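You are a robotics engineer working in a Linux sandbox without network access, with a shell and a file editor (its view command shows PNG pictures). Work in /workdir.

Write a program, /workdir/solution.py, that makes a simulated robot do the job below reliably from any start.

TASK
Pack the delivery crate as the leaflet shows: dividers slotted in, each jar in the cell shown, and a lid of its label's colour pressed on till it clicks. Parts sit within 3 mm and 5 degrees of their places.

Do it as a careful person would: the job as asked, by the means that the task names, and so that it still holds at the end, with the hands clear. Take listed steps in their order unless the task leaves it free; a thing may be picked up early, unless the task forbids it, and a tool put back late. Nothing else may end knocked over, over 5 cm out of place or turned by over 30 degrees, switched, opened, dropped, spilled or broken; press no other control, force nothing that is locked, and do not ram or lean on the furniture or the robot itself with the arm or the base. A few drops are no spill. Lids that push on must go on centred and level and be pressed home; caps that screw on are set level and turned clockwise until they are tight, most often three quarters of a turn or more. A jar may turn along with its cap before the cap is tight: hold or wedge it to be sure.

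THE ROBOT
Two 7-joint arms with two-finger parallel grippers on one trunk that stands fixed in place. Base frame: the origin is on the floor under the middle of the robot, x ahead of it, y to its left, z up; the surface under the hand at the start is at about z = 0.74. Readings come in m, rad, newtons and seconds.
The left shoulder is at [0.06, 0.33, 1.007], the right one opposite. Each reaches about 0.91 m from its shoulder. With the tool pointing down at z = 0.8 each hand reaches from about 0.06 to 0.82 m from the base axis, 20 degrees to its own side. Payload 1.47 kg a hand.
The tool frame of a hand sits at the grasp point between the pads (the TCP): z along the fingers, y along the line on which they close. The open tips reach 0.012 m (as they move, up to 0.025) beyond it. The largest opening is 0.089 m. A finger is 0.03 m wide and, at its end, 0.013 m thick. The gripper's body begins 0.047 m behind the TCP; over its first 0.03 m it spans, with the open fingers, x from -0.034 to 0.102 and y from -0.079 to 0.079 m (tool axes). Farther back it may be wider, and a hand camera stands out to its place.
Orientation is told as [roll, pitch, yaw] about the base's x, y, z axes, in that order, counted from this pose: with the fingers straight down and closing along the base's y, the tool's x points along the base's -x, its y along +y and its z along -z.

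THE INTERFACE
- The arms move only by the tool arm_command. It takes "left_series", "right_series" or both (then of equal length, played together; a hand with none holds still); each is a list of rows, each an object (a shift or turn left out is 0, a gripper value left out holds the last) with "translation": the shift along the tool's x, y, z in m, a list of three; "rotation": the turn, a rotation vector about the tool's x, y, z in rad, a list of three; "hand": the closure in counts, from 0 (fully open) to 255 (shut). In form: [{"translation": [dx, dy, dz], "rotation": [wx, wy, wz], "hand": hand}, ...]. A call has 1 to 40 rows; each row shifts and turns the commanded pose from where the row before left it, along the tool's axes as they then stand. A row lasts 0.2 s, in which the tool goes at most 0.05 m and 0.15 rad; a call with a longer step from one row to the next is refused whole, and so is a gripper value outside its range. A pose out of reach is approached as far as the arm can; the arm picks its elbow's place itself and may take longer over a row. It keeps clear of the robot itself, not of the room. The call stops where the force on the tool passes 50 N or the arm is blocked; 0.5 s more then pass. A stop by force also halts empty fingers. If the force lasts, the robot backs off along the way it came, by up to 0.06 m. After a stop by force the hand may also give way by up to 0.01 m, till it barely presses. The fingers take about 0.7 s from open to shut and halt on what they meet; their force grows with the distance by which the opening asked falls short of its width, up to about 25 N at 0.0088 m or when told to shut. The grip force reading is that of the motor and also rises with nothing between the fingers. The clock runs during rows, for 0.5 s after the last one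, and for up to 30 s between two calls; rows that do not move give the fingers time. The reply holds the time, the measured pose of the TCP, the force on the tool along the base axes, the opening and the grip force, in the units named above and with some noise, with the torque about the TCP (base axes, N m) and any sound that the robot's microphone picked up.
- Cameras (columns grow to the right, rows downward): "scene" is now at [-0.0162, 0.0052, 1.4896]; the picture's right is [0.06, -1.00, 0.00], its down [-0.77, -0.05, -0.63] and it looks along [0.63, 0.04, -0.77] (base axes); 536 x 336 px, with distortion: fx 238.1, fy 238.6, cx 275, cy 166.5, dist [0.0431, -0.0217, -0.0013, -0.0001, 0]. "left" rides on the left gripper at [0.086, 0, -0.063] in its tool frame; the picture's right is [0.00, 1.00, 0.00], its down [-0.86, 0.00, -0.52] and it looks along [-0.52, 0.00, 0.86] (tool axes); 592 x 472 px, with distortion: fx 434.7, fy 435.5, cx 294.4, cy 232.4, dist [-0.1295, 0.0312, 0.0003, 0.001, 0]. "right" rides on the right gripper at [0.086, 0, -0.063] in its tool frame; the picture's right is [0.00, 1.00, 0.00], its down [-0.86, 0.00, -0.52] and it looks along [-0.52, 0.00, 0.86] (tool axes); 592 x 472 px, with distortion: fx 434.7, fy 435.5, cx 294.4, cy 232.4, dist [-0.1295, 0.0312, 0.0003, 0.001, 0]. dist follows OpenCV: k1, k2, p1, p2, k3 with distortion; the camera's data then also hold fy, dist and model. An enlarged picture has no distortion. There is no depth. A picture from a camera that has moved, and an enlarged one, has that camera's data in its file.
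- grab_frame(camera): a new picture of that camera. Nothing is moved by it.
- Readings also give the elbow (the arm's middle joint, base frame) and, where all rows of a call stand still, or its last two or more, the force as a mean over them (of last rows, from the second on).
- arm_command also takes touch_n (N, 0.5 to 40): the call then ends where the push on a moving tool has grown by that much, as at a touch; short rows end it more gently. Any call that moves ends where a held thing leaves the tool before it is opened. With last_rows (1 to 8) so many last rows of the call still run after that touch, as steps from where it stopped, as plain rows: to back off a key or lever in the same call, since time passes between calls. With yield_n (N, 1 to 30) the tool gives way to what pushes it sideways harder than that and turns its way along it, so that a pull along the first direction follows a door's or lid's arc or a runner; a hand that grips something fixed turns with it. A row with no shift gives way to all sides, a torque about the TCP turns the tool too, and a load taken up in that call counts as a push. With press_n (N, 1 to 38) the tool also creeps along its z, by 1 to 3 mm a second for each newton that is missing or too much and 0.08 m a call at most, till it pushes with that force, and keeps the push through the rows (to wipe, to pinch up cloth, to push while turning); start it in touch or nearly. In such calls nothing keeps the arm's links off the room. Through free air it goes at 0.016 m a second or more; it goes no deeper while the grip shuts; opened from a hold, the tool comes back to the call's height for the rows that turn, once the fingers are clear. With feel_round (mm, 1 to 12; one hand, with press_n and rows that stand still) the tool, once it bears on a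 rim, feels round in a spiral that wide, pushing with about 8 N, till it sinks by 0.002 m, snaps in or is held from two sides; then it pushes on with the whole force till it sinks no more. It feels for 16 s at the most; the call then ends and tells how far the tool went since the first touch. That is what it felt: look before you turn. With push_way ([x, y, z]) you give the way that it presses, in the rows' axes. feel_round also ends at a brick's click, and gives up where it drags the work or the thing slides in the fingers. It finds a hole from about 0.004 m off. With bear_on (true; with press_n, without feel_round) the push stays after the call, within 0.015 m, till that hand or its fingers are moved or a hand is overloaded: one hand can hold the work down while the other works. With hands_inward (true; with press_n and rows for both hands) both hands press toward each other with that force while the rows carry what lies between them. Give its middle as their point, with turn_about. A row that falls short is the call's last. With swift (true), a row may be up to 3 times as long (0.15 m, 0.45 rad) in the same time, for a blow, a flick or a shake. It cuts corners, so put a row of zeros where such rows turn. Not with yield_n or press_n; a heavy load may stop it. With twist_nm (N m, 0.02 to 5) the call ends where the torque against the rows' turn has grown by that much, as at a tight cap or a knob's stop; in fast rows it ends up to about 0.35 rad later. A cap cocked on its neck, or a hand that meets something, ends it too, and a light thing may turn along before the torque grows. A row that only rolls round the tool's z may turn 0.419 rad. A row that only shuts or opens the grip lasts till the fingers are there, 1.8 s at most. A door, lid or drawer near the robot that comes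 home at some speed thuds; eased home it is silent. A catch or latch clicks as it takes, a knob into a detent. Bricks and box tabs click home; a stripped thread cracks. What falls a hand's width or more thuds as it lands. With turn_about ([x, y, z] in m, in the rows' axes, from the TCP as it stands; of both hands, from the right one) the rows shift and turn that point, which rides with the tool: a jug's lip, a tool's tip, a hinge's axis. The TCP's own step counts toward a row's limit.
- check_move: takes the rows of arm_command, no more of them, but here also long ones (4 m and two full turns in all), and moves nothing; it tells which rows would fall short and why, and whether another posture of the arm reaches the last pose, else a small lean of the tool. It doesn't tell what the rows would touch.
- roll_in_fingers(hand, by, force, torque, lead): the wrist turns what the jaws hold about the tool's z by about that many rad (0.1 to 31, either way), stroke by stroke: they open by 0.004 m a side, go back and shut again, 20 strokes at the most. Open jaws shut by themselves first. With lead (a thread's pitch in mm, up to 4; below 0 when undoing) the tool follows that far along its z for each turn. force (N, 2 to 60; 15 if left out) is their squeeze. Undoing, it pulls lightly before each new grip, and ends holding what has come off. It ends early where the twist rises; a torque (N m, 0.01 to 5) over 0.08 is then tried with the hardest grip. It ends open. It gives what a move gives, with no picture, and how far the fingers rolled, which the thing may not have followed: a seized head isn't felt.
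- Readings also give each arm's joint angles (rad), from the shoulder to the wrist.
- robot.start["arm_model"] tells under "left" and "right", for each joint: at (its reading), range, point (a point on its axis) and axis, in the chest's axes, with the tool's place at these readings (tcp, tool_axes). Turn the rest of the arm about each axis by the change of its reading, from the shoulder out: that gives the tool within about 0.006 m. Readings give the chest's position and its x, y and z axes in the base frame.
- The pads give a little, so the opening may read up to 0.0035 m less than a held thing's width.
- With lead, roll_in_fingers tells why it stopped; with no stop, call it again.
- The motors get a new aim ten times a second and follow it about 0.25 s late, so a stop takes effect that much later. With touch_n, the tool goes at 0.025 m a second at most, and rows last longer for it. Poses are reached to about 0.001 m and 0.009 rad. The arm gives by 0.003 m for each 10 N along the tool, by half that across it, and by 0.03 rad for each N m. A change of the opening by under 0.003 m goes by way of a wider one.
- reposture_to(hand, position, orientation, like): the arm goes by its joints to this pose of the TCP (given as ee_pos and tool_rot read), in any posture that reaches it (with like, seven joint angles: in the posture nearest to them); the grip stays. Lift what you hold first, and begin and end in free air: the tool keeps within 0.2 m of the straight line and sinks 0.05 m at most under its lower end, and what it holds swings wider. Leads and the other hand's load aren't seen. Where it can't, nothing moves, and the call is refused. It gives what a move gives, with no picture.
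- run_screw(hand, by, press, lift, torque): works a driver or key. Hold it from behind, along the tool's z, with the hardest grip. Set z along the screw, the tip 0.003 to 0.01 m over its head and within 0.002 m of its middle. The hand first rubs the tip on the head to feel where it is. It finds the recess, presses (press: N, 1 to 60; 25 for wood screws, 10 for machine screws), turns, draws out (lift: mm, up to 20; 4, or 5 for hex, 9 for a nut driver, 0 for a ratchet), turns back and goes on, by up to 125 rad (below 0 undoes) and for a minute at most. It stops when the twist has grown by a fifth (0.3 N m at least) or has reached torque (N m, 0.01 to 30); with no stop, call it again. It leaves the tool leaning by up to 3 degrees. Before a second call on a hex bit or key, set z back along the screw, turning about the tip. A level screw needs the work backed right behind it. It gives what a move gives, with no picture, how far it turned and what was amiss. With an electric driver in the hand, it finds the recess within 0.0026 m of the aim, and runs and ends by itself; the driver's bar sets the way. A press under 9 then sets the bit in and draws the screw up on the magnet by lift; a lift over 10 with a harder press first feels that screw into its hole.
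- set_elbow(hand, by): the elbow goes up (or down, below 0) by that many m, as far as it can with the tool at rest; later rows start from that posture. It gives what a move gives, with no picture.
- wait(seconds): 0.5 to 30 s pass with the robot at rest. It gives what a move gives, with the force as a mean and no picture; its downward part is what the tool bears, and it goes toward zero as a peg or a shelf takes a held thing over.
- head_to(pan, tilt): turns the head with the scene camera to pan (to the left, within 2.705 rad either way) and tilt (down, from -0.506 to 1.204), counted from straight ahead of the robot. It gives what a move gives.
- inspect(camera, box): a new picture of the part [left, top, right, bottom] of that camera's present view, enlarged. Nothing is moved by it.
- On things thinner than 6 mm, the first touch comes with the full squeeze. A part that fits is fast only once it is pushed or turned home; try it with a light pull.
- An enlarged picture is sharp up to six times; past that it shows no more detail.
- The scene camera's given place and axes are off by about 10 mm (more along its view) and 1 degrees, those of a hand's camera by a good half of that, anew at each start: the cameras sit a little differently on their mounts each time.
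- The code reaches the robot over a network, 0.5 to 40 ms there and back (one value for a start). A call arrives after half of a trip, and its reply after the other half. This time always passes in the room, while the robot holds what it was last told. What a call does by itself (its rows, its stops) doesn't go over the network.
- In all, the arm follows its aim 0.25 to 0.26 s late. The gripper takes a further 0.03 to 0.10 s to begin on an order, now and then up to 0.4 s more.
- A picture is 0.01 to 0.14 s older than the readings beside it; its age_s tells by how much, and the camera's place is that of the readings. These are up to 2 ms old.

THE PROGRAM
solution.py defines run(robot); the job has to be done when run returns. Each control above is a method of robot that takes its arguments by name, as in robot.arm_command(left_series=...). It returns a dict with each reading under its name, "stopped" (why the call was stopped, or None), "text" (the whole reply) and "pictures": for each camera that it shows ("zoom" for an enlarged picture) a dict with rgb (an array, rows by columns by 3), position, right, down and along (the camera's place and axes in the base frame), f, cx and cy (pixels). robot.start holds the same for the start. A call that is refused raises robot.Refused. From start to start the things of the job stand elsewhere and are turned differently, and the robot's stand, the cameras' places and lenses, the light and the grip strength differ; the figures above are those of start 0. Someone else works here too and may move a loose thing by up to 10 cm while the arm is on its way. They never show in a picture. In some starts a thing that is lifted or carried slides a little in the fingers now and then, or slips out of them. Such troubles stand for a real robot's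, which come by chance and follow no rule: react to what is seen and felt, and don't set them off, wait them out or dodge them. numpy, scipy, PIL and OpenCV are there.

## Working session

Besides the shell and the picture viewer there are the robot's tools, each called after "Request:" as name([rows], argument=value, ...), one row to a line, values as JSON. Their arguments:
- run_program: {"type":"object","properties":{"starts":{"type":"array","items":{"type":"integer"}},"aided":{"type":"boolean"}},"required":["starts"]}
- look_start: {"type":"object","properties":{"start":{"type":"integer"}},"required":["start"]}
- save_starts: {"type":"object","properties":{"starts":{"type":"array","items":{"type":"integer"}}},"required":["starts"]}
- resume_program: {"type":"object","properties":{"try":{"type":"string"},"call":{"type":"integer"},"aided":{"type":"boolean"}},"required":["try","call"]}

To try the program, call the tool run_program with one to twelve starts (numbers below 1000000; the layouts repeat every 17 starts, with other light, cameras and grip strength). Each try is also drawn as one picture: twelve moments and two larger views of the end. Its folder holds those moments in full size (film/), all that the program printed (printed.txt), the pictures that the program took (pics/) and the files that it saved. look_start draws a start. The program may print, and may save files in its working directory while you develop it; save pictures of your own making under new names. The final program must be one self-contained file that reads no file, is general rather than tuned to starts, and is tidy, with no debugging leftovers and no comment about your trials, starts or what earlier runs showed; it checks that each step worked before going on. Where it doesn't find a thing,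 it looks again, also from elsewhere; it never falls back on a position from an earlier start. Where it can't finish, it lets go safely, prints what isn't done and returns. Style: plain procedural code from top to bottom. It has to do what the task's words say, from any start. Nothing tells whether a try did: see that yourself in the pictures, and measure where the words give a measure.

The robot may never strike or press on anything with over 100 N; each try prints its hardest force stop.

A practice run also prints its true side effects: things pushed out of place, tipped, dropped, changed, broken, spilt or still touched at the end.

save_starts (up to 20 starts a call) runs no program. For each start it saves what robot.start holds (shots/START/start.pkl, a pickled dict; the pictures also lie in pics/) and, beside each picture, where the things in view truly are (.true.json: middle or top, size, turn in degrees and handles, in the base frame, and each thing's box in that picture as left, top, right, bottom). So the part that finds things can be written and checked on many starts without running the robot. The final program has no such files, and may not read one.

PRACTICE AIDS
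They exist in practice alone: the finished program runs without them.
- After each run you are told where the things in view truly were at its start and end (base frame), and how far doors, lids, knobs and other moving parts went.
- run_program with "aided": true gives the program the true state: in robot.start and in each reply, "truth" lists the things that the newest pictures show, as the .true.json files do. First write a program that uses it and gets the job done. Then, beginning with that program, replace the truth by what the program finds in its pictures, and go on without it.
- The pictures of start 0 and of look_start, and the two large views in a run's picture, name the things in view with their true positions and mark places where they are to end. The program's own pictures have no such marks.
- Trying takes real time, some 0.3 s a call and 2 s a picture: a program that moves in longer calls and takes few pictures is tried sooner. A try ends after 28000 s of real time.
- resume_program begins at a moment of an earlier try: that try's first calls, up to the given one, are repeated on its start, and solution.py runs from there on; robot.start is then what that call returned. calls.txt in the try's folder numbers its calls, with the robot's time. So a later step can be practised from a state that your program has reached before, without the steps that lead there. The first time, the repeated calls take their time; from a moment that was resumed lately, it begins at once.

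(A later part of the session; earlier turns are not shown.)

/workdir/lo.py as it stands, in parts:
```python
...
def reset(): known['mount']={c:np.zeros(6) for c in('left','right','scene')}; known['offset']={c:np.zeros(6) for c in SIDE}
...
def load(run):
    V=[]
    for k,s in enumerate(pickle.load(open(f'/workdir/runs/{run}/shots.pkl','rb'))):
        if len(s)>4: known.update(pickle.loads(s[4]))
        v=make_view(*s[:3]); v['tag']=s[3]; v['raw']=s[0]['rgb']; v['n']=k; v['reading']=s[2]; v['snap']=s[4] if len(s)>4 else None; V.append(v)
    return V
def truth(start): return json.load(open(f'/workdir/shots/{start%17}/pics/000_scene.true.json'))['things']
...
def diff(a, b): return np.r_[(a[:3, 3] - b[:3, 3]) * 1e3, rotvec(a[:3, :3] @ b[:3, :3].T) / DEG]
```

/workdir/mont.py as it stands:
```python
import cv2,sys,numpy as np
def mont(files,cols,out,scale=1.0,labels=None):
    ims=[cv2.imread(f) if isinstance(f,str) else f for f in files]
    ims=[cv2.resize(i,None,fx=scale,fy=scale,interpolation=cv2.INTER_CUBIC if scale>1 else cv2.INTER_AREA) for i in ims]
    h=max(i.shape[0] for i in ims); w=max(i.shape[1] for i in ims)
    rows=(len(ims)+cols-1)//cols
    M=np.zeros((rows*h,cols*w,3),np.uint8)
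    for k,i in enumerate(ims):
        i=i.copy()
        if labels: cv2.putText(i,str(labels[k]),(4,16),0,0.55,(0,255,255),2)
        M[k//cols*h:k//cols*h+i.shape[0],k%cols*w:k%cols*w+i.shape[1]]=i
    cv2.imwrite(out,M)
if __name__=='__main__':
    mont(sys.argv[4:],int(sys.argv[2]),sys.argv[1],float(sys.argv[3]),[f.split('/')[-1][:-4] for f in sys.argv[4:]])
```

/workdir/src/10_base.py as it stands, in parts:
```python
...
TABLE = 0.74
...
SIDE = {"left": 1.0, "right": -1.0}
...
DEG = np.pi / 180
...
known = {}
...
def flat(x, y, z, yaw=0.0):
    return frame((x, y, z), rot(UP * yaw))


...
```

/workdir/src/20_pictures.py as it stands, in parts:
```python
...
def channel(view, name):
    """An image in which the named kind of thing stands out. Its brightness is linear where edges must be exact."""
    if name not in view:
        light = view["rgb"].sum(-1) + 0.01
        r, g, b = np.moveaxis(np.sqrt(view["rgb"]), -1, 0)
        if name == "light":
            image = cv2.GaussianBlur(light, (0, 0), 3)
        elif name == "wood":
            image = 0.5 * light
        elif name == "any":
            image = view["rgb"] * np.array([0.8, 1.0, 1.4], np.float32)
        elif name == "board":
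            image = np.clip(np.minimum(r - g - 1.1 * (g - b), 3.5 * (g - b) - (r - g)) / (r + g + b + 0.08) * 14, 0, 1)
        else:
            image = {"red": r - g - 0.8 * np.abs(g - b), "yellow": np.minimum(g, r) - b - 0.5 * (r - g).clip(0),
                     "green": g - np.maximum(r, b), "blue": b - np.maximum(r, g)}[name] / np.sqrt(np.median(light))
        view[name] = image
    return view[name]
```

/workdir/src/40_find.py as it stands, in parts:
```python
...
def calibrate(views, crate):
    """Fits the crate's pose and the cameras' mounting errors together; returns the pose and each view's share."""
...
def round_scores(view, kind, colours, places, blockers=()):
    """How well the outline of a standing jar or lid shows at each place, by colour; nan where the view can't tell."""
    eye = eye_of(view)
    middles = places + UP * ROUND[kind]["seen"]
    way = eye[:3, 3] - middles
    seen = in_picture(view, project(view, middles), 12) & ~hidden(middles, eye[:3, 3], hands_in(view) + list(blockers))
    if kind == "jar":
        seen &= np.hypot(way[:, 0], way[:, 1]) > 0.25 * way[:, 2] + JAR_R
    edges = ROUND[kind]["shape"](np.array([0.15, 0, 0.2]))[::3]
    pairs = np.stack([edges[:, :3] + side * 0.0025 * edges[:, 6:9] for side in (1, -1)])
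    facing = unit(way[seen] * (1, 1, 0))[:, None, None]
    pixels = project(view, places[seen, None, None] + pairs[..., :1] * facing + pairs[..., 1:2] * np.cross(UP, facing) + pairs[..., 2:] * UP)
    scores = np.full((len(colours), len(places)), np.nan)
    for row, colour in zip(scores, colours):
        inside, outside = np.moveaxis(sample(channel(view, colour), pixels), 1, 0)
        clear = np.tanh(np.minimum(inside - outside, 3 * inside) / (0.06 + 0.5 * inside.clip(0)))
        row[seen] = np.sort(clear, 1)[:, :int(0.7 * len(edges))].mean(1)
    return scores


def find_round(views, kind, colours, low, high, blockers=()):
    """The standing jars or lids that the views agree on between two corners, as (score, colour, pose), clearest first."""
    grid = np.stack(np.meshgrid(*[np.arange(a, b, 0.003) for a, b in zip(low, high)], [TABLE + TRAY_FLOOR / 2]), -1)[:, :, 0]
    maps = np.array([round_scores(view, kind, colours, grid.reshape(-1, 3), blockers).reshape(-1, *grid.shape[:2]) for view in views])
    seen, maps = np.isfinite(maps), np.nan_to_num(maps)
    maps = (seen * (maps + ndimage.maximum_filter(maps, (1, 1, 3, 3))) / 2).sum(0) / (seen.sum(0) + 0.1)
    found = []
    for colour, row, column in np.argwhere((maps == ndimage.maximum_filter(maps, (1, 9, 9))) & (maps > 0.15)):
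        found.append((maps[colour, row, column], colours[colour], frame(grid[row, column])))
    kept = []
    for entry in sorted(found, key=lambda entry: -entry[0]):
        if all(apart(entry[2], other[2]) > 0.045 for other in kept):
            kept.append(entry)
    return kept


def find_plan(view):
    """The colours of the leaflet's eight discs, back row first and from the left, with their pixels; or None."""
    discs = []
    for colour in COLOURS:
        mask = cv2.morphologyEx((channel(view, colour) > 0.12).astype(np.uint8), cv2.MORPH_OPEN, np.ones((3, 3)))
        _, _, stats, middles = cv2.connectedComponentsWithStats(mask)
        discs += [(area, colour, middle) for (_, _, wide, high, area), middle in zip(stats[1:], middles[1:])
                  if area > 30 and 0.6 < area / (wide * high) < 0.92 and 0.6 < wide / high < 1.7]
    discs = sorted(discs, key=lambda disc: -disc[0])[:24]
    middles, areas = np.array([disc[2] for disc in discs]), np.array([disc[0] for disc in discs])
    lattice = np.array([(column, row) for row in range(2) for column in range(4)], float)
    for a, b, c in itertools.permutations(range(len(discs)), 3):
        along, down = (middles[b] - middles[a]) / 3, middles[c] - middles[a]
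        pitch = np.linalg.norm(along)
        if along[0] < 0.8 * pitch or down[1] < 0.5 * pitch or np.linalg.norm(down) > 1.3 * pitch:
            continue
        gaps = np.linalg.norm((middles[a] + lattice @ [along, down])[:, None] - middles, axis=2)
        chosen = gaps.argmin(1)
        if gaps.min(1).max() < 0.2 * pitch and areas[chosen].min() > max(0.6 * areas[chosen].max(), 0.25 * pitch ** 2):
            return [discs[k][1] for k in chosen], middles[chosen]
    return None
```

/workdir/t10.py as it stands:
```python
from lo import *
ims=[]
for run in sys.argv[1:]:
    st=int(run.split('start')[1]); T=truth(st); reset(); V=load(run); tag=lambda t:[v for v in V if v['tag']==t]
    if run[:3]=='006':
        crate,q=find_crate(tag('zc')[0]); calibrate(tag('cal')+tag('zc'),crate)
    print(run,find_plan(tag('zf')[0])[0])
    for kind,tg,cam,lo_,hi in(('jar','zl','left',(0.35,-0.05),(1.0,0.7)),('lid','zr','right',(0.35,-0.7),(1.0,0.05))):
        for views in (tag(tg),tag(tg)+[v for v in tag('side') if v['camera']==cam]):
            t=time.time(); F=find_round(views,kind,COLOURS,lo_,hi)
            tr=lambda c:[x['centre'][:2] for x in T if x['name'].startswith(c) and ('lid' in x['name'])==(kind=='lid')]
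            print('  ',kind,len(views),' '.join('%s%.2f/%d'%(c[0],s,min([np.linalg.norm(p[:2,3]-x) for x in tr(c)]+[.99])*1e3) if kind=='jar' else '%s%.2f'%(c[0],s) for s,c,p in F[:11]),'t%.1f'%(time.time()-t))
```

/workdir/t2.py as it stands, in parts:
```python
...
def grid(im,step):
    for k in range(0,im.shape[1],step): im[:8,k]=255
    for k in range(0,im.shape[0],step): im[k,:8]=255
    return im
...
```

```bash
cd /workdir && python3 - <<'E'
s=open('src/20_pictures.py').read()
a=s.index('            image = {"red"'); b=s.index('        view[name] = image')
s=s[:a]+'''            image = {"red": 1.12 * r - g - 0.8 * np.abs(g - b), "yellow": 1.12 * np.minimum(g, r) - b - 0.5 * (r - g).clip(0),
                     "green": 1.12 * g - np.maximum(r, b), "blue": 1.12 * b - np.maximum(r, g)}[name] / np.sqrt(np.median(light))
'''+s[b:]
open('src/20_pictures.py','w').write(s)
s=open('src/40_find.py').read()
s=s.replace("np.minimum(inside - outside, 3 * inside) / (0.06 + 0.5 * inside.clip(0))","np.minimum(inside - outside, 3 * inside - 0.06) / (0.04 + 0.5 * inside.clip(0))").replace("side * 0.0025 *","side * 0.0035 *")
s=s.replace('''    maps = np.array([round_scores(view, kind, colours, grid.reshape(-1, 3), blockers).reshape(-1, *grid.shape[:2]) for view in views])
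    seen, maps = np.isfinite(maps), np.nan_to_num(maps)
    maps = (seen * (maps + ndimage.maximum_filter(maps, (1, 1, 3, 3))) / 2).sum(0) / (seen.sum(0) + 0.1)
''','''    maps = np.max([round_scores(view, kind, colours, grid.reshape(-1, 3), blockers) for view in views], 0).reshape(-1, *grid.shape[:2])
''').replace("np.full((len(colours), len(places)), np.nan)","np.zeros((len(colours), len(places)))").replace("by colour; nan where the view can't tell.","by colour.").replace("that the views agree on","that the views show").replace("(maps > 0.15)","(maps > 0.3)").replace("(channel(view, colour) > 0.12)","(channel(view, colour) > 0.22)")
open('src/40_find.py','w').write(s)
s=open('t10.py').read().replace("for views in (tag(tg),tag(tg)+","for views in (tag(tg)+").replace("==cam]):","==cam],):").replace("print(run,find_plan(tag('zf')[0])[0])","print(run,''.join(c[0] for c in find_plan(tag('zf')[0])[0]))")
open('t10.py','w').write(s)
E
python3 t10.py 009_start5 009_start8 009_start16 006_start2 006_start14; cat > t15.py <<'E'
from lo import *
for run in '009_start5 009_start8 009_start16 007_start0'.split():
    st=int(run.split('start')[1]); T=truth(st); reset(); V=load(run); tag=lambda t:[v for v in V if v['tag']==t]
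    for h in SIDE:
        reset(); c0=flat(*T[0]['centre'][:2],TABLE,T[0]['yaw']*DEG); W=[v for v in tag('cal') if v['camera']==h]
        c,q=calibrate(W,c0); print(run,h,diff(c,c0)[[0,1,2,5]],np.array(q),known['mount'][h]*1e3,[round(v['tools'][h][2,3],3) for v in W][:0], known['offset'][h]*1e3)
E
python3 t15.py
```

```text
009_start5 left [-0.25  1.   -0.05 -0.07] [0.96 0.96 0.99 0.91 0.58] [ 6.75 -5.07 10.78  1.71 -8.82  2.83] [] [0. 0. 0. 0. 0. 0.]
009_start5 right [-0.37  1.54 -0.04  0.12] [0.95 0.94 0.99 0.91 0.98] [ 2.39  7.84 -2.16 -6.52 -2.44 10.17] [] [0. 0. 0. 0. 0. 0.]
009_start8 left [-0.48  0.22 -0.04 -0.23] [0.97 0.99 1.   0.89 0.86] [0.38 6.57 4.96 5.34 0.64 9.01] [] [0. 0. 0. 0. 0. 0.]
009_start8 right [-0.23  0.83 -0.01  0.03] [0.91 0.97 0.99 0.95 0.99] [ -1.86  -2.54  -1.9   -3.87  -6.39 -16.05] [] [0. 0. 0. 0. 0. 0.]
009_start16 left [ 0.11 -0.19 -0.05 -0.39] [0.98 0.98 0.98 0.9  0.98] [ 4.8  -4.49 -9.41  8.93 -3.37 -1.68] [] [0. 0. 0. 0. 0. 0.]
009_start16 right [-0.2  -0.21 -0.01 -0.38] [0.95 0.96 0.99 0.96 0.96] [-1.44  4.97 -6.18 -1.85 -7.45 -4.9 ] [] [0. 0. 0. 0. 0. 0.]
007_start0 left [ 0.09  0.41 -0.05 -0.06] [0.98 0.97 0.99 0.96 0.99] [-2.22  3.75 -0.52 -0.98 -3.24 -0.61] [] [0. 0. 0. 0. 0. 0.]
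007_start0 right [ 0.12 -0.14 -0.03  0.2 ] [0.91 0.97 1.   0.95 0.99] [ -3.64   0.57  -3.44 -11.32   5.75   1.57] [] [0. 0. 0. 0. 0. 0.]Traceback (most recent call last):
  File "/workdir/t10.py", line 7, in <module>
    print(run,''.join(c[0] for c in find_plan(tag('zf')[0])[0]))
                                    ~~~~~~~~~~~~~~~~~~~~~~~^^^
TypeError: 'NoneType' object is not subscriptable
```

```bash
cd /workdir && ls && wc -l src/*.py dev.py main.py lo.py && cat src/10_base.py src/20_pictures.py
```

```text
__pycache__
build.sh
dev.py
lg.sh
lib0.py
lo.py
main.py
main_div1.py
mont.py
off.py
pics
runs
shots
solution.py
src
start0
t1.py
t10.py
t11.py
t12.py
t13.py
t14.py
t15.py
t2.py
t3.py
t4.py
t5.py
t6.py
t7.py
t8.py
t9.py
tmp
  104 src/10_base.py
  124 src/20_pictures.py
  119 src/30_fit.py
  103 src/35_shapes.py
  169 src/40_find.py
   84 src/45_plan.py
  127 src/50_motion.py
   62 src/60_track.py
  183 src/70_steps.py
   36 dev.py
   62 main.py
   24 lo.py
 1197 total
"""Pack the delivery crate as its leaflet shows: dividers, then row by row the jars and their lids."""
import itertools

import cv2
import numpy as np
from scipy import ndimage, optimize
from scipy.spatial.transform import Rotation

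# Sizes in metres. Every part has its origin in the middle of its foot, x along its length and z up.
TABLE = 0.74
TRAY_FLOOR = 0.004
CRATE_L, CRATE_W, CRATE_H, CRATE_FLOOR = 0.292, 0.152, 0.038, 0.008
WALL, LINER, LINER_H, SLOT, PITCH = 0.005, 0.004, 0.036, 0.0076, 0.070
LONG, SHORT, THICK, HIGH, NOTCH = 0.280, 0.140, 0.006, 0.042, 0.0215
RACK_FLOOR, RACK_PITCH = 0.006, 0.036
JAR_R, JAR_H, BAND_LOW, BAND_HIGH = 0.026, 0.078, 0.0305, 0.0605
LID_R, LID_H = 0.0275, 0.014

RISE = 0.11

CAMERA_AT, CAMERA_TIP = np.array([0.0862, 0.0, -0.063]), 0.5431

COLOURS = ("red", "yellow", "green", "blue")
SIDE = {"left": 1.0, "right": -1.0}
OTHER = {"left": "right", "right": "left"}
DOWN = np.diag([-1.0, 1.0, -1.0])
UP = np.array([0.0, 0.0, 1.0])
DEG = np.pi / 180

# What the program knows: the last readings, the cameras' mounting errors and the things' poses.
known = {}


class Trouble(Exception):
    """A step did not work out."""


# ---------------------------------------------------------------- poses

def rot(vector):
    return cv2.Rodrigues(np.asarray(vector, float))[0]


def rotvec(matrix):
    return Rotation.from_matrix(matrix).as_rotvec()


def frame(place=(0, 0, 0), axes=np.eye(3)):
    pose = np.eye(4)
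    pose[:3, :3], pose[:3, 3] = axes, place
    return pose


def flat(x, y, z, yaw=0.0):
    return frame((x, y, z), rot(UP * yaw))


def nudge(six):
    return frame(six[:3], rot(six[3:6]))


def shifted(pose, by):
    return frame(by) @ pose


def apply(pose, points):
    return np.asarray(points, float) @ pose[:3, :3].T + pose[:3, 3]


def inverse(pose):
    return frame(-pose[:3, :3].T @ pose[:3, 3], pose[:3, :3].T)


def yaw_of(pose):
    return np.arctan2(pose[1, 0], pose[0, 0])


def tilt_of(pose):
    return np.arccos(np.clip(pose[2, 2], -1, 1))


def wrap(angle, period=2 * np.pi):
    return (angle + period / 2) % period - period / 2


def heading(angle):
    return np.array([np.cos(angle), np.sin(angle), 0.0])


def unit(vectors):
    return vectors / np.maximum(np.linalg.norm(vectors, axis=-1, keepdims=True), 1e-12)


def apart(a, b):
    """The level distance between two poses."""
    return np.linalg.norm(a[:2, 3] - b[:2, 3])


def box(pose, low, high):
    """A box between two corners given in a pose's axes, as its middle's pose and half sizes."""
    low, high = np.array(low, float), np.array(high, float)
    return pose @ frame((low + high) / 2), np.abs(high - low) / 2


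# ---------------------------------------------------------------- pictures

def make_view(picture, camera, reading):
    """A picture with its camera's data and the hands' poses at that moment."""
    u, _, vt = np.linalg.svd(np.array([picture["right"], picture["down"], picture["along"]]).T)
    view = {"camera": camera, "pose": frame(picture["position"], u @ vt),
            "rgb": cv2.GaussianBlur((picture["rgb"].astype(np.float32) / 255) ** 2, (0, 0), 0.7),
            "focal": np.array([picture["f"], picture.get("fy", picture["f"])]),
            "centre": np.array([picture["cx"], picture["cy"]]),
            "dist": np.array(picture.get("dist", np.zeros(5)), float),
            "tools": {hand: tool_in(reading, hand) for hand in SIDE},
            "widths": {hand: reading[hand + "_width"] for hand in SIDE}}
    if camera in SIDE:
        # A hand camera's data are finer than the tool's readings, and tell those readings' offset.
        tool = view["pose"] @ inverse(frame(CAMERA_AT, rot((0, -CAMERA_TIP, 0)) @ rot(UP * np.pi / 2)))
        read = view["tools"][camera]
        known["offset"][camera] += 0.3 * np.r_[tool[:3, 3] - read[:3, 3], rotvec(tool[:3, :3] @ read[:3, :3].T)]
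        view["tools"][camera] = tool
    return view


def tool_in(reading, hand):
    offset = known["offset"][hand]
    axes = rot(offset[3:]) @ Rotation.from_euler("xyz", reading[hand + "_tool_rot"]).as_matrix() @ DOWN
    return frame(reading[hand + "_ee_pos"] + offset[:3], axes)


def eye_of(view, mount=None):
    """The camera's pose, with its mounting error taken out."""
    return view["pose"] @ nudge(known["mount"][view["camera"]] if mount is None else mount)


def project(view, points, eye=None):
    q = apply(inverse(eye_of(view) if eye is None else eye), points)
    depth = np.maximum(q[..., 2], 1e-4)
    x, y = q[..., 0] / depth, q[..., 1] / depth
    k1, k2, p1, p2, _ = view["dist"]
    r = np.minimum(x * x + y * y, 2.0)
    gain = 1 + k1 * r + k2 * r * r
    bent = np.stack([x * gain + 2 * p1 * x * y + p2 * (r + 2 * x * x),
                     y * gain + 2 * p2 * x * y + p1 * (r + 2 * y * y)], -1)
    return bent * view["focal"] + view["centre"]


def on_level(view, pixels, z):
    """Where the pixels' rays meet the level z."""
    lens = np.array([[view["focal"][0], 0, view["centre"][0]], [0, view["focal"][1], view["centre"][1]], [0, 0, 1]])
    plain = cv2.undistortPoints(np.asarray(pixels, float).reshape(-1, 1, 2), lens, view["dist"]).reshape(-1, 2)
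    eye = eye_of(view)
    rays = np.c_[plain, np.ones(len(plain))] @ eye[:3, :3].T
    return eye[:3, 3] + rays * ((z - eye[2, 3]) / np.minimum(rays[:, 2], -1e-3))[:, None]


def in_picture(view, pixels, margin=3):
    rows, columns = view["rgb"].shape[:2]
    return ((pixels > margin) & (pixels < np.array([columns, rows]) - 1 - margin)).all(-1)


def sample(image, pixels):
    """The image's values at pixels given as an array of any shape."""
    spots = [pixels[..., 1], pixels[..., 0]]
    if image.ndim == 2:
        return ndimage.map_coordinates(image, spots, order=1, mode="nearest")
    return np.stack([sample(image[..., k], pixels) for k in range(image.shape[2])], -1)


def hidden(points, eye, boxes):
    """Which points lie behind one of the boxes, seen from the eye's place."""
    behind = np.zeros(len(points), bool)
    for pose, half in boxes:
        start = apply(inverse(pose), points)
        way = apply(inverse(pose), eye) - start
        way[np.abs(way) < 1e-9] = 1e-9
        a, b = (-half - start) / way, (half - start) / way
        behind |= np.maximum(np.minimum(a, b).max(1), 0) < np.minimum(np.maximum(a, b).min(1), 1)
    return behind


def finger_reach(width):
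    """How far the finger tips stand beyond the TCP at an opening."""
    return np.interp(width, [0, 0.025, 0.05, 0.07, 0.089], [0.025, 0.025, 0.0225, 0.0185, 0.012])


def hand_boxes(tool, width, grow=0.0):
    """Fingers, knuckles, body, camera and wrist of a hand."""
    tip, g = finger_reach(width), np.full(3, grow)
    parts = [((-0.038, -0.079, -0.15), (0.038, 0.079, -0.047)), ((0.03, -0.045, -0.11), (0.105, 0.045, -0.047)),
             ((-0.055, -0.055, -0.29), (0.055, 0.055, -0.15))]
    for s in (-1, 1):
        inner = width / 2
        parts.append(((-0.015, s * inner, tip - 0.04), (0.015, s * (inner + 0.013), tip)))
        parts.append(((-0.018, s * inner, -0.06), (0.018, s * (inner + 0.034), tip - 0.04)))
    return [box(tool, np.minimum(a, b) - g, np.maximum(a, b) + g) for a, b in parts]


def hands_in(view):
    """The boxes of the hands that may cover something in a view."""
    boxes = []
    for hand in SIDE:
        parts = hand_boxes(view["tools"][hand], view["widths"][hand], 0.0015)
        boxes += parts[3:] if hand == view["camera"] else parts
    return boxes


def channel(view, name):
    """An image in which the named kind of thing stands out. Its brightness is linear where edges must be exact."""
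    if name not in view:
        light = view["rgb"].sum(-1) + 0.01
        r, g, b = np.moveaxis(np.sqrt(view["rgb"]), -1, 0)
        if name == "light":
            image = cv2.GaussianBlur(light, (0, 0), 3)
        elif name == "wood":
            image = 0.5 * light
        elif name == "any":
            image = view["rgb"] * np.array([0.8, 1.0, 1.4], np.float32)
        elif name == "board":
            image = np.clip(np.minimum(r - g - 1.1 * (g - b), 3.5 * (g - b) - (r - g)) / (r + g + b + 0.08) * 14, 0, 1)
        else:
            image = {"red": 1.12 * r - g - 0.8 * np.abs(g - b), "yellow": 1.12 * np.minimum(g, r) - b - 0.5 * (r - g).clip(0),
                     "green": 1.12 * g - np.maximum(r, b), "blue": 1.12 * b - np.maximum(r, g)}[name] / np.sqrt(np.median(light))
        view[name] = image
    return view[name]
```

```bash
cd /workdir && cat src/30_fit.py src/35_shapes.py
```

```text
# ---------------------------------------------------------------- fitting shapes to the edges in pictures
# A shape gives, for an eye's place in its own axes, the edge points that it shows, their
# tangents and the way into the face that they bound.

def line(a, b, inward, step=0.004, trim=0.001):
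    a, b = np.array(a, float), np.array(b, float)
    length = np.linalg.norm(b - a)
    count = max(1, int(length / step))
    along = trim + (np.arange(count) + 0.5) / count * (length - 2 * trim)
    return np.c_[a + np.outer(along, unit(b - a)), np.tile(unit(b - a), (count, 1)), np.tile(inward, (count, 1))]


def edge_points(view, shape, pose, eye, blockers):
    """The shape's edge points that the view shows, with their pixels and inward normals."""
    edges = shape(apply(inverse(pose), eye[:3, 3]))
    points = apply(pose, edges[:, :3])
    pixels = project(view, points, eye)
    keep = in_picture(view, pixels)
    keep[keep] = ~hidden(points[keep], eye[:3, 3], hands_in(view) + list(blockers))
    edges, pixels = edges[keep], pixels[keep]
    along = project(view, apply(pose, edges[:, :3] + 1e-4 * edges[:, 3:6]), eye) - pixels
    inward = project(view, apply(pose, edges[:, :3] + 1e-4 * edges[:, 6:9]), eye) - pixels
    normals = unit(along)[:, ::-1] * [1, -1]
    normals *= np.where((normals * inward).sum(1) < 0, -1, 1)[:, None]
    return edges[:, :3], pixels, normals


def rise(image, pixels, normals, gap):
    """How much the image rises along the normals; of an image with several layers, how much it changes."""
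    change = sample(image, pixels + gap * normals) - sample(image, pixels - gap * normals)
    return change if image.ndim == 2 else np.linalg.norm(change, axis=-1)


def full_rise(view, name, pixels):
    """The rise that makes a clear edge at these pixels."""
    return 0.15 * sample(channel(view, "light"), pixels) if name in ("wood", "any") else np.full(pixels.shape[:-1], 0.05)


def nearest_edges(view, name, pixels, normals, reach):
    """For each point, the offset along its normal to the best edge within reach, and how clear that edge is."""
    offsets = np.arange(-reach - 1, reach + 1.01, 0.5)
    spots = pixels[:, None] + offsets[:, None] * normals[:, None]
    across = normals[:, None, ::-1] * [1, -1]
    profile = sum(rise(channel(view, name), spots + k * across, normals[:, None], 0.7) for k in (-1, 0, 1)) / 3
    peak = (profile[:, 1:-1] >= profile[:, :-2]) & (profile[:, 1:-1] > profile[:, 2:])
    merit = np.where(peak, profile[:, 1:-1], 0) * np.exp(-0.5 * (offsets[1:-1] / (0.7 * reach)) ** 2)
    best, rows = merit.argmax(1) + 1, np.arange(len(pixels))
    a, b, c = profile[rows, best - 1], profile[rows, best], profile[rows, best + 1]
    fine = np.clip(0.5 * (a - c) / np.minimum(a - 2 * b + c, -1e-9), -0.5, 0.5)
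    clear = np.clip(3 * b / full_rise(view, name, pixels) - 0.2, 0, 1)
    return offsets[best] + 0.5 * fine, np.where(merit.max(1) > 0, clear, 0)


def fit(sights, spread, reaches=(4, 2, 1.5), start=None):
    """Finds the numbers that lay shapes on the pictures' edges.

    A sight is (view, channel name, shape, place, blockers); place(numbers) gives the shape's and
    the camera's pose. spread tells how far from zero each number may be expected. Returns the
    numbers and, for each sight, the share of its points that lie on an edge.
    """
    spread = np.array(spread, float)
    x = np.zeros(len(spread)) if start is None else np.array(start, float)
    for reach in reaches:
        found = []
        for view, name, shape, place, blockers in sights:
            points, pixels, normals = edge_points(view, shape, *place(x), blockers)
            offsets, clear = nearest_edges(view, name, pixels, normals, reach)
            found.append((points, pixels + offsets[:, None] * normals, normals, clear))

        def misses(numbers):
            parts = []
            for (view, _, _, place, _), (points, goals, normals, _) in zip(sights, found):
                pose, eye = place(numbers)
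                parts.append(((project(view, apply(pose, points), eye) - goals) * normals).sum(1))
            return np.concatenate(parts)

        strength = np.concatenate([entry[3] for entry in found])
        miss = misses(x)
        change = np.array([(misses(x + step) - miss) / 1e-3 for step in np.diag(spread * 1e-3)]).T
        move = np.zeros(len(x))
        for scale in np.geomspace(reach, max(0.4, reach / 4), 6):
            weight = strength / (1 + ((miss + change @ move) / scale) ** 2) / 2
            move = np.linalg.solve(change.T @ (change * weight[:, None]) + np.eye(len(x)),
                                   -change.T @ (weight * miss) - x / spread)
        x = x + move * spread
    good = (np.abs(misses(x)) < 1.0) & (strength > 0.1)
    ends = np.cumsum([len(entry[0]) for entry in found])[:-1]
    return x, [part.sum() / max(len(part), 12) for part in np.split(good, ends)]


def best_match(view, name, shape, pose, candidates, blockers=(), gap=1.5):
    """Of poses near a given one, the one whose edges stand out most in the view, and its score."""
    eye = eye_of(view)
    points, _, normals = edge_points(view, shape, pose, eye, blockers)
    if len(points) < 12:
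        return pose, 0.0
    every = len(points) // 120 + 1
    points, normals, candidates = points[::every], normals[::every], np.array(candidates)
    pixels = project(view, np.einsum("kij,nj->kni", candidates[:, :3, :3], points) + candidates[:, None, :3, 3], eye)
    clear = np.tanh(rise(channel(view, name), pixels, normals, gap) / full_rise(view, name, pixels) / 1.5)
    scores = (clear * in_picture(view, pixels)).mean(1)
    return candidates[scores.argmax()], scores.max()


def around(pose, far, step, turns=(0,)):
    """Poses on a level grid around a pose."""
    grid = np.arange(-far, far + step / 2, step)
    turned = [pose @ flat(0, 0, 0, turn) for turn in turns]
    return [shifted(one, (x, y, 0)) for one in turned for x in grid for y in grid]


def refit(views, name, shape, pose, spread, blockers=(), reaches=(4, 2, 1.5)):
    """A standing thing's pose, fitted in its own axes to the views, and each view's share of edge points."""
    eyes = [eye_of(view) for view in views]
    x, shares = fit([(view, name, shape, lambda x, eye=eye: (pose @ nudge(x), eye), blockers)
                     for view, eye in zip(views, eyes)], spread, reaches)
    return pose @ nudge(x), shares


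# ---------------------------------------------------------------- the parts' shapes

def crate_boxes(pose, shrink=0.0):
    """The four walls with their liners."""
    a, b, boxes = CRATE_L / 2 - shrink, CRATE_W / 2 - shrink, []
    deep, top = WALL + LINER - 2 * shrink, (LINER_H - shrink if shrink else CRATE_H)
    for s in (-1, 1):
        boxes += [box(pose, (-a, s * b, 0), (a, s * (b - deep), top)), box(pose, (s * a, -b, 0), (s * (a - deep), b, top))]
    return boxes


def crate_shape(eye):
    """The rim's outer edge, the liners' inner edge and the sides of the slots."""
    bevel = 0.00025
    a, b, rim = CRATE_L / 2 - bevel, CRATE_W / 2 - bevel, CRATE_H - bevel
    c, d = CRATE_L / 2 - WALL - LINER + bevel, CRATE_W / 2 - WALL - LINER + bevel
    top, gap, low = LINER_H - bevel, SLOT / 2 + bevel, CRATE_FLOOR + 0.006
    edges = []
    for s in (-1, 1):
        edges += [line((-a, s * b, rim), (a, s * b, rim), (0, -s, 0)), line((s * a, -b, rim), (s * a, b, rim), (-s, 0, 0), 0.003)]
        edges += [line((k * PITCH + gap, s * d, top), ((k + 1) * PITCH - gap, s * d, top), (0, s, 0)) for k in range(-2, 2)]
        for t in (-1, 1):
            edges.append(line((s * c, t * gap, top), (s * c, t * d, top), (s, 0, 0), 0.003))
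            if s * eye[0] < c - 0.03:
                edges.append(line((s * c, t * gap, low), (s * c, t * gap, top), (0, t, 0), 0.003))
            if s * eye[1] < d - 0.03:
                edges += [line((k * PITCH + t * gap, s * d, low), (k * PITCH + t * gap, s * d, top), (t, 0, 0), 0.003)
                          for k in (-1, 0, 1)]
    edges = np.vstack(edges)
    return edges[~hidden(edges[:, :3], eye, crate_boxes(np.eye(4), 0.0006))]


def divider_pieces(length):
    """A divider as rectangles (x from, x to, z from, z to): the long one is notched from above, a short one from below."""
    notches, (low, high) = ((-PITCH, 0, PITCH), (0, HIGH - NOTCH)) if length == LONG else ((0,), (NOTCH, HIGH))
    cuts = [-length / 2] + [x + s * SLOT / 2 for x in notches for s in (-1, 1)] + [length / 2]
    return [(a, b, low, high) if k % 2 else (a, b, 0, HIGH) for k, (a, b) in enumerate(zip(cuts, cuts[1:]))]


def divider_boxes(length, pose, shrink=0.0):
    return [box(pose, (a + shrink, -THICK / 2 + shrink, low + shrink), (b - shrink, THICK / 2 - shrink, high - shrink))
            for a, b, low, high in divider_pieces(length)]


def divider_shape(length):
    pieces, bevel = divider_pieces(length), 0.0001
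    side, edges = THICK / 2 - bevel, []
    for k, (a, b, low, high) in enumerate(pieces):
        for s in (-1, 1):
            edges += [line((a, s * side, z), (b, s * side, z), (0, -s, way), 0.003)
                      for z, way in ((low + bevel, 1), (high - bevel, -1))]
        if k % 2 == 0:
            for x, way, near in ((a + bevel, 1, k - 1), (b - bevel, -1, k + 1)):
                bottom, top = (0, HIGH) if near in (-1, len(pieces)) else (HIGH - NOTCH, HIGH) if length == LONG else (0, NOTCH)
                edges += [line((x, s * side, bottom), (x, s * side, top), (way, -s, 0), 0.002) for s in (-1, 1)]
                edges += [line((x, -side, z), (x, side, z), (way, 0, up), 0.0011)
                          for z, up in ((bevel, 1), (HIGH - bevel, -1)) if bottom <= z <= top]
    edges, solid = np.vstack(edges), divider_boxes(length, np.eye(4), 0.0003)
    return lambda eye: edges[~hidden(edges[:, :3], eye, solid)]


DIVIDER_SHAPE = {LONG: divider_shape(LONG), SHORT: divider_shape(SHORT)}


def arc(radius, z, start, stop, inward_r, inward_z, count):
    angles = np.linspace(start, stop, count)
    out = np.stack([np.cos(angles), np.sin(angles), 0 * angles], 1)
    return np.c_[radius * out + z * UP, np.cross(UP, out), inward_r * out + inward_z * UP]


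def flanks(radius, low, high, facing, half):
    return [line(radius * heading(facing + s * half) + low * UP, radius * heading(facing + s * half) + high * UP,
                 -heading(facing + s * half), 0.002) for s in (-1, 1)]


def lid_shape(eye):
    """The outline of a lid, from whichever side."""
    facing, half = np.arctan2(eye[1], eye[0]), np.arccos(min(1, LID_R / max(np.hypot(eye[0], eye[1]), 1e-6)))
    bevel, way = 0.0004, 1 if eye[2] > LID_H / 2 else -1
    near, far = (LID_H / 2 + s * way * (LID_H / 2 - bevel) for s in (1, -1))
    edges = [arc(LID_R - bevel, near, facing + half, facing + 2 * np.pi - half, -1, -way, int(70 - 22 * half))]
    if half > 0.3:
        edges += [arc(LID_R - bevel, far, facing - half, facing + half, -1, way, int(22 * half))]
    return np.vstack(edges + (flanks(LID_R, 0.001, LID_H - 0.001, facing, half) if half > 1.0 else []))


def band_shape(eye):
    """The upper and lower edge of a jar's label."""
    facing, half = np.arctan2(eye[1], eye[0]), np.arccos(min(0.9, JAR_R / max(np.hypot(eye[0], eye[1]), 1e-6)))
    return np.vstack([arc(JAR_R, z, facing - 0.85 * half, facing + 0.85 * half, 0, way, 40) for z, way in ((BAND_LOW, 1), (BAND_HIGH, -1))])


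ROUND = {"jar": {"shape": band_shape, "radius": JAR_R, "high": JAR_H, "seen": (BAND_LOW + BAND_HIGH) / 2},
         "lid": {"shape": lid_shape, "radius": LID_R, "high": LID_H, "seen": LID_H / 2}}


def round_boxes(kind, pose, shrink=0.0):
    """A jar or lid as boxes that together come close to its round outline."""
    radius, high = ROUND[kind]["radius"] - shrink, ROUND[kind]["high"]
    return [box(pose @ flat(0, 0, 0, k * np.pi / 4), (-radius, -0.414 * radius, 0), (radius, 0.414 * radius, high))
            for k in range(4)]
```

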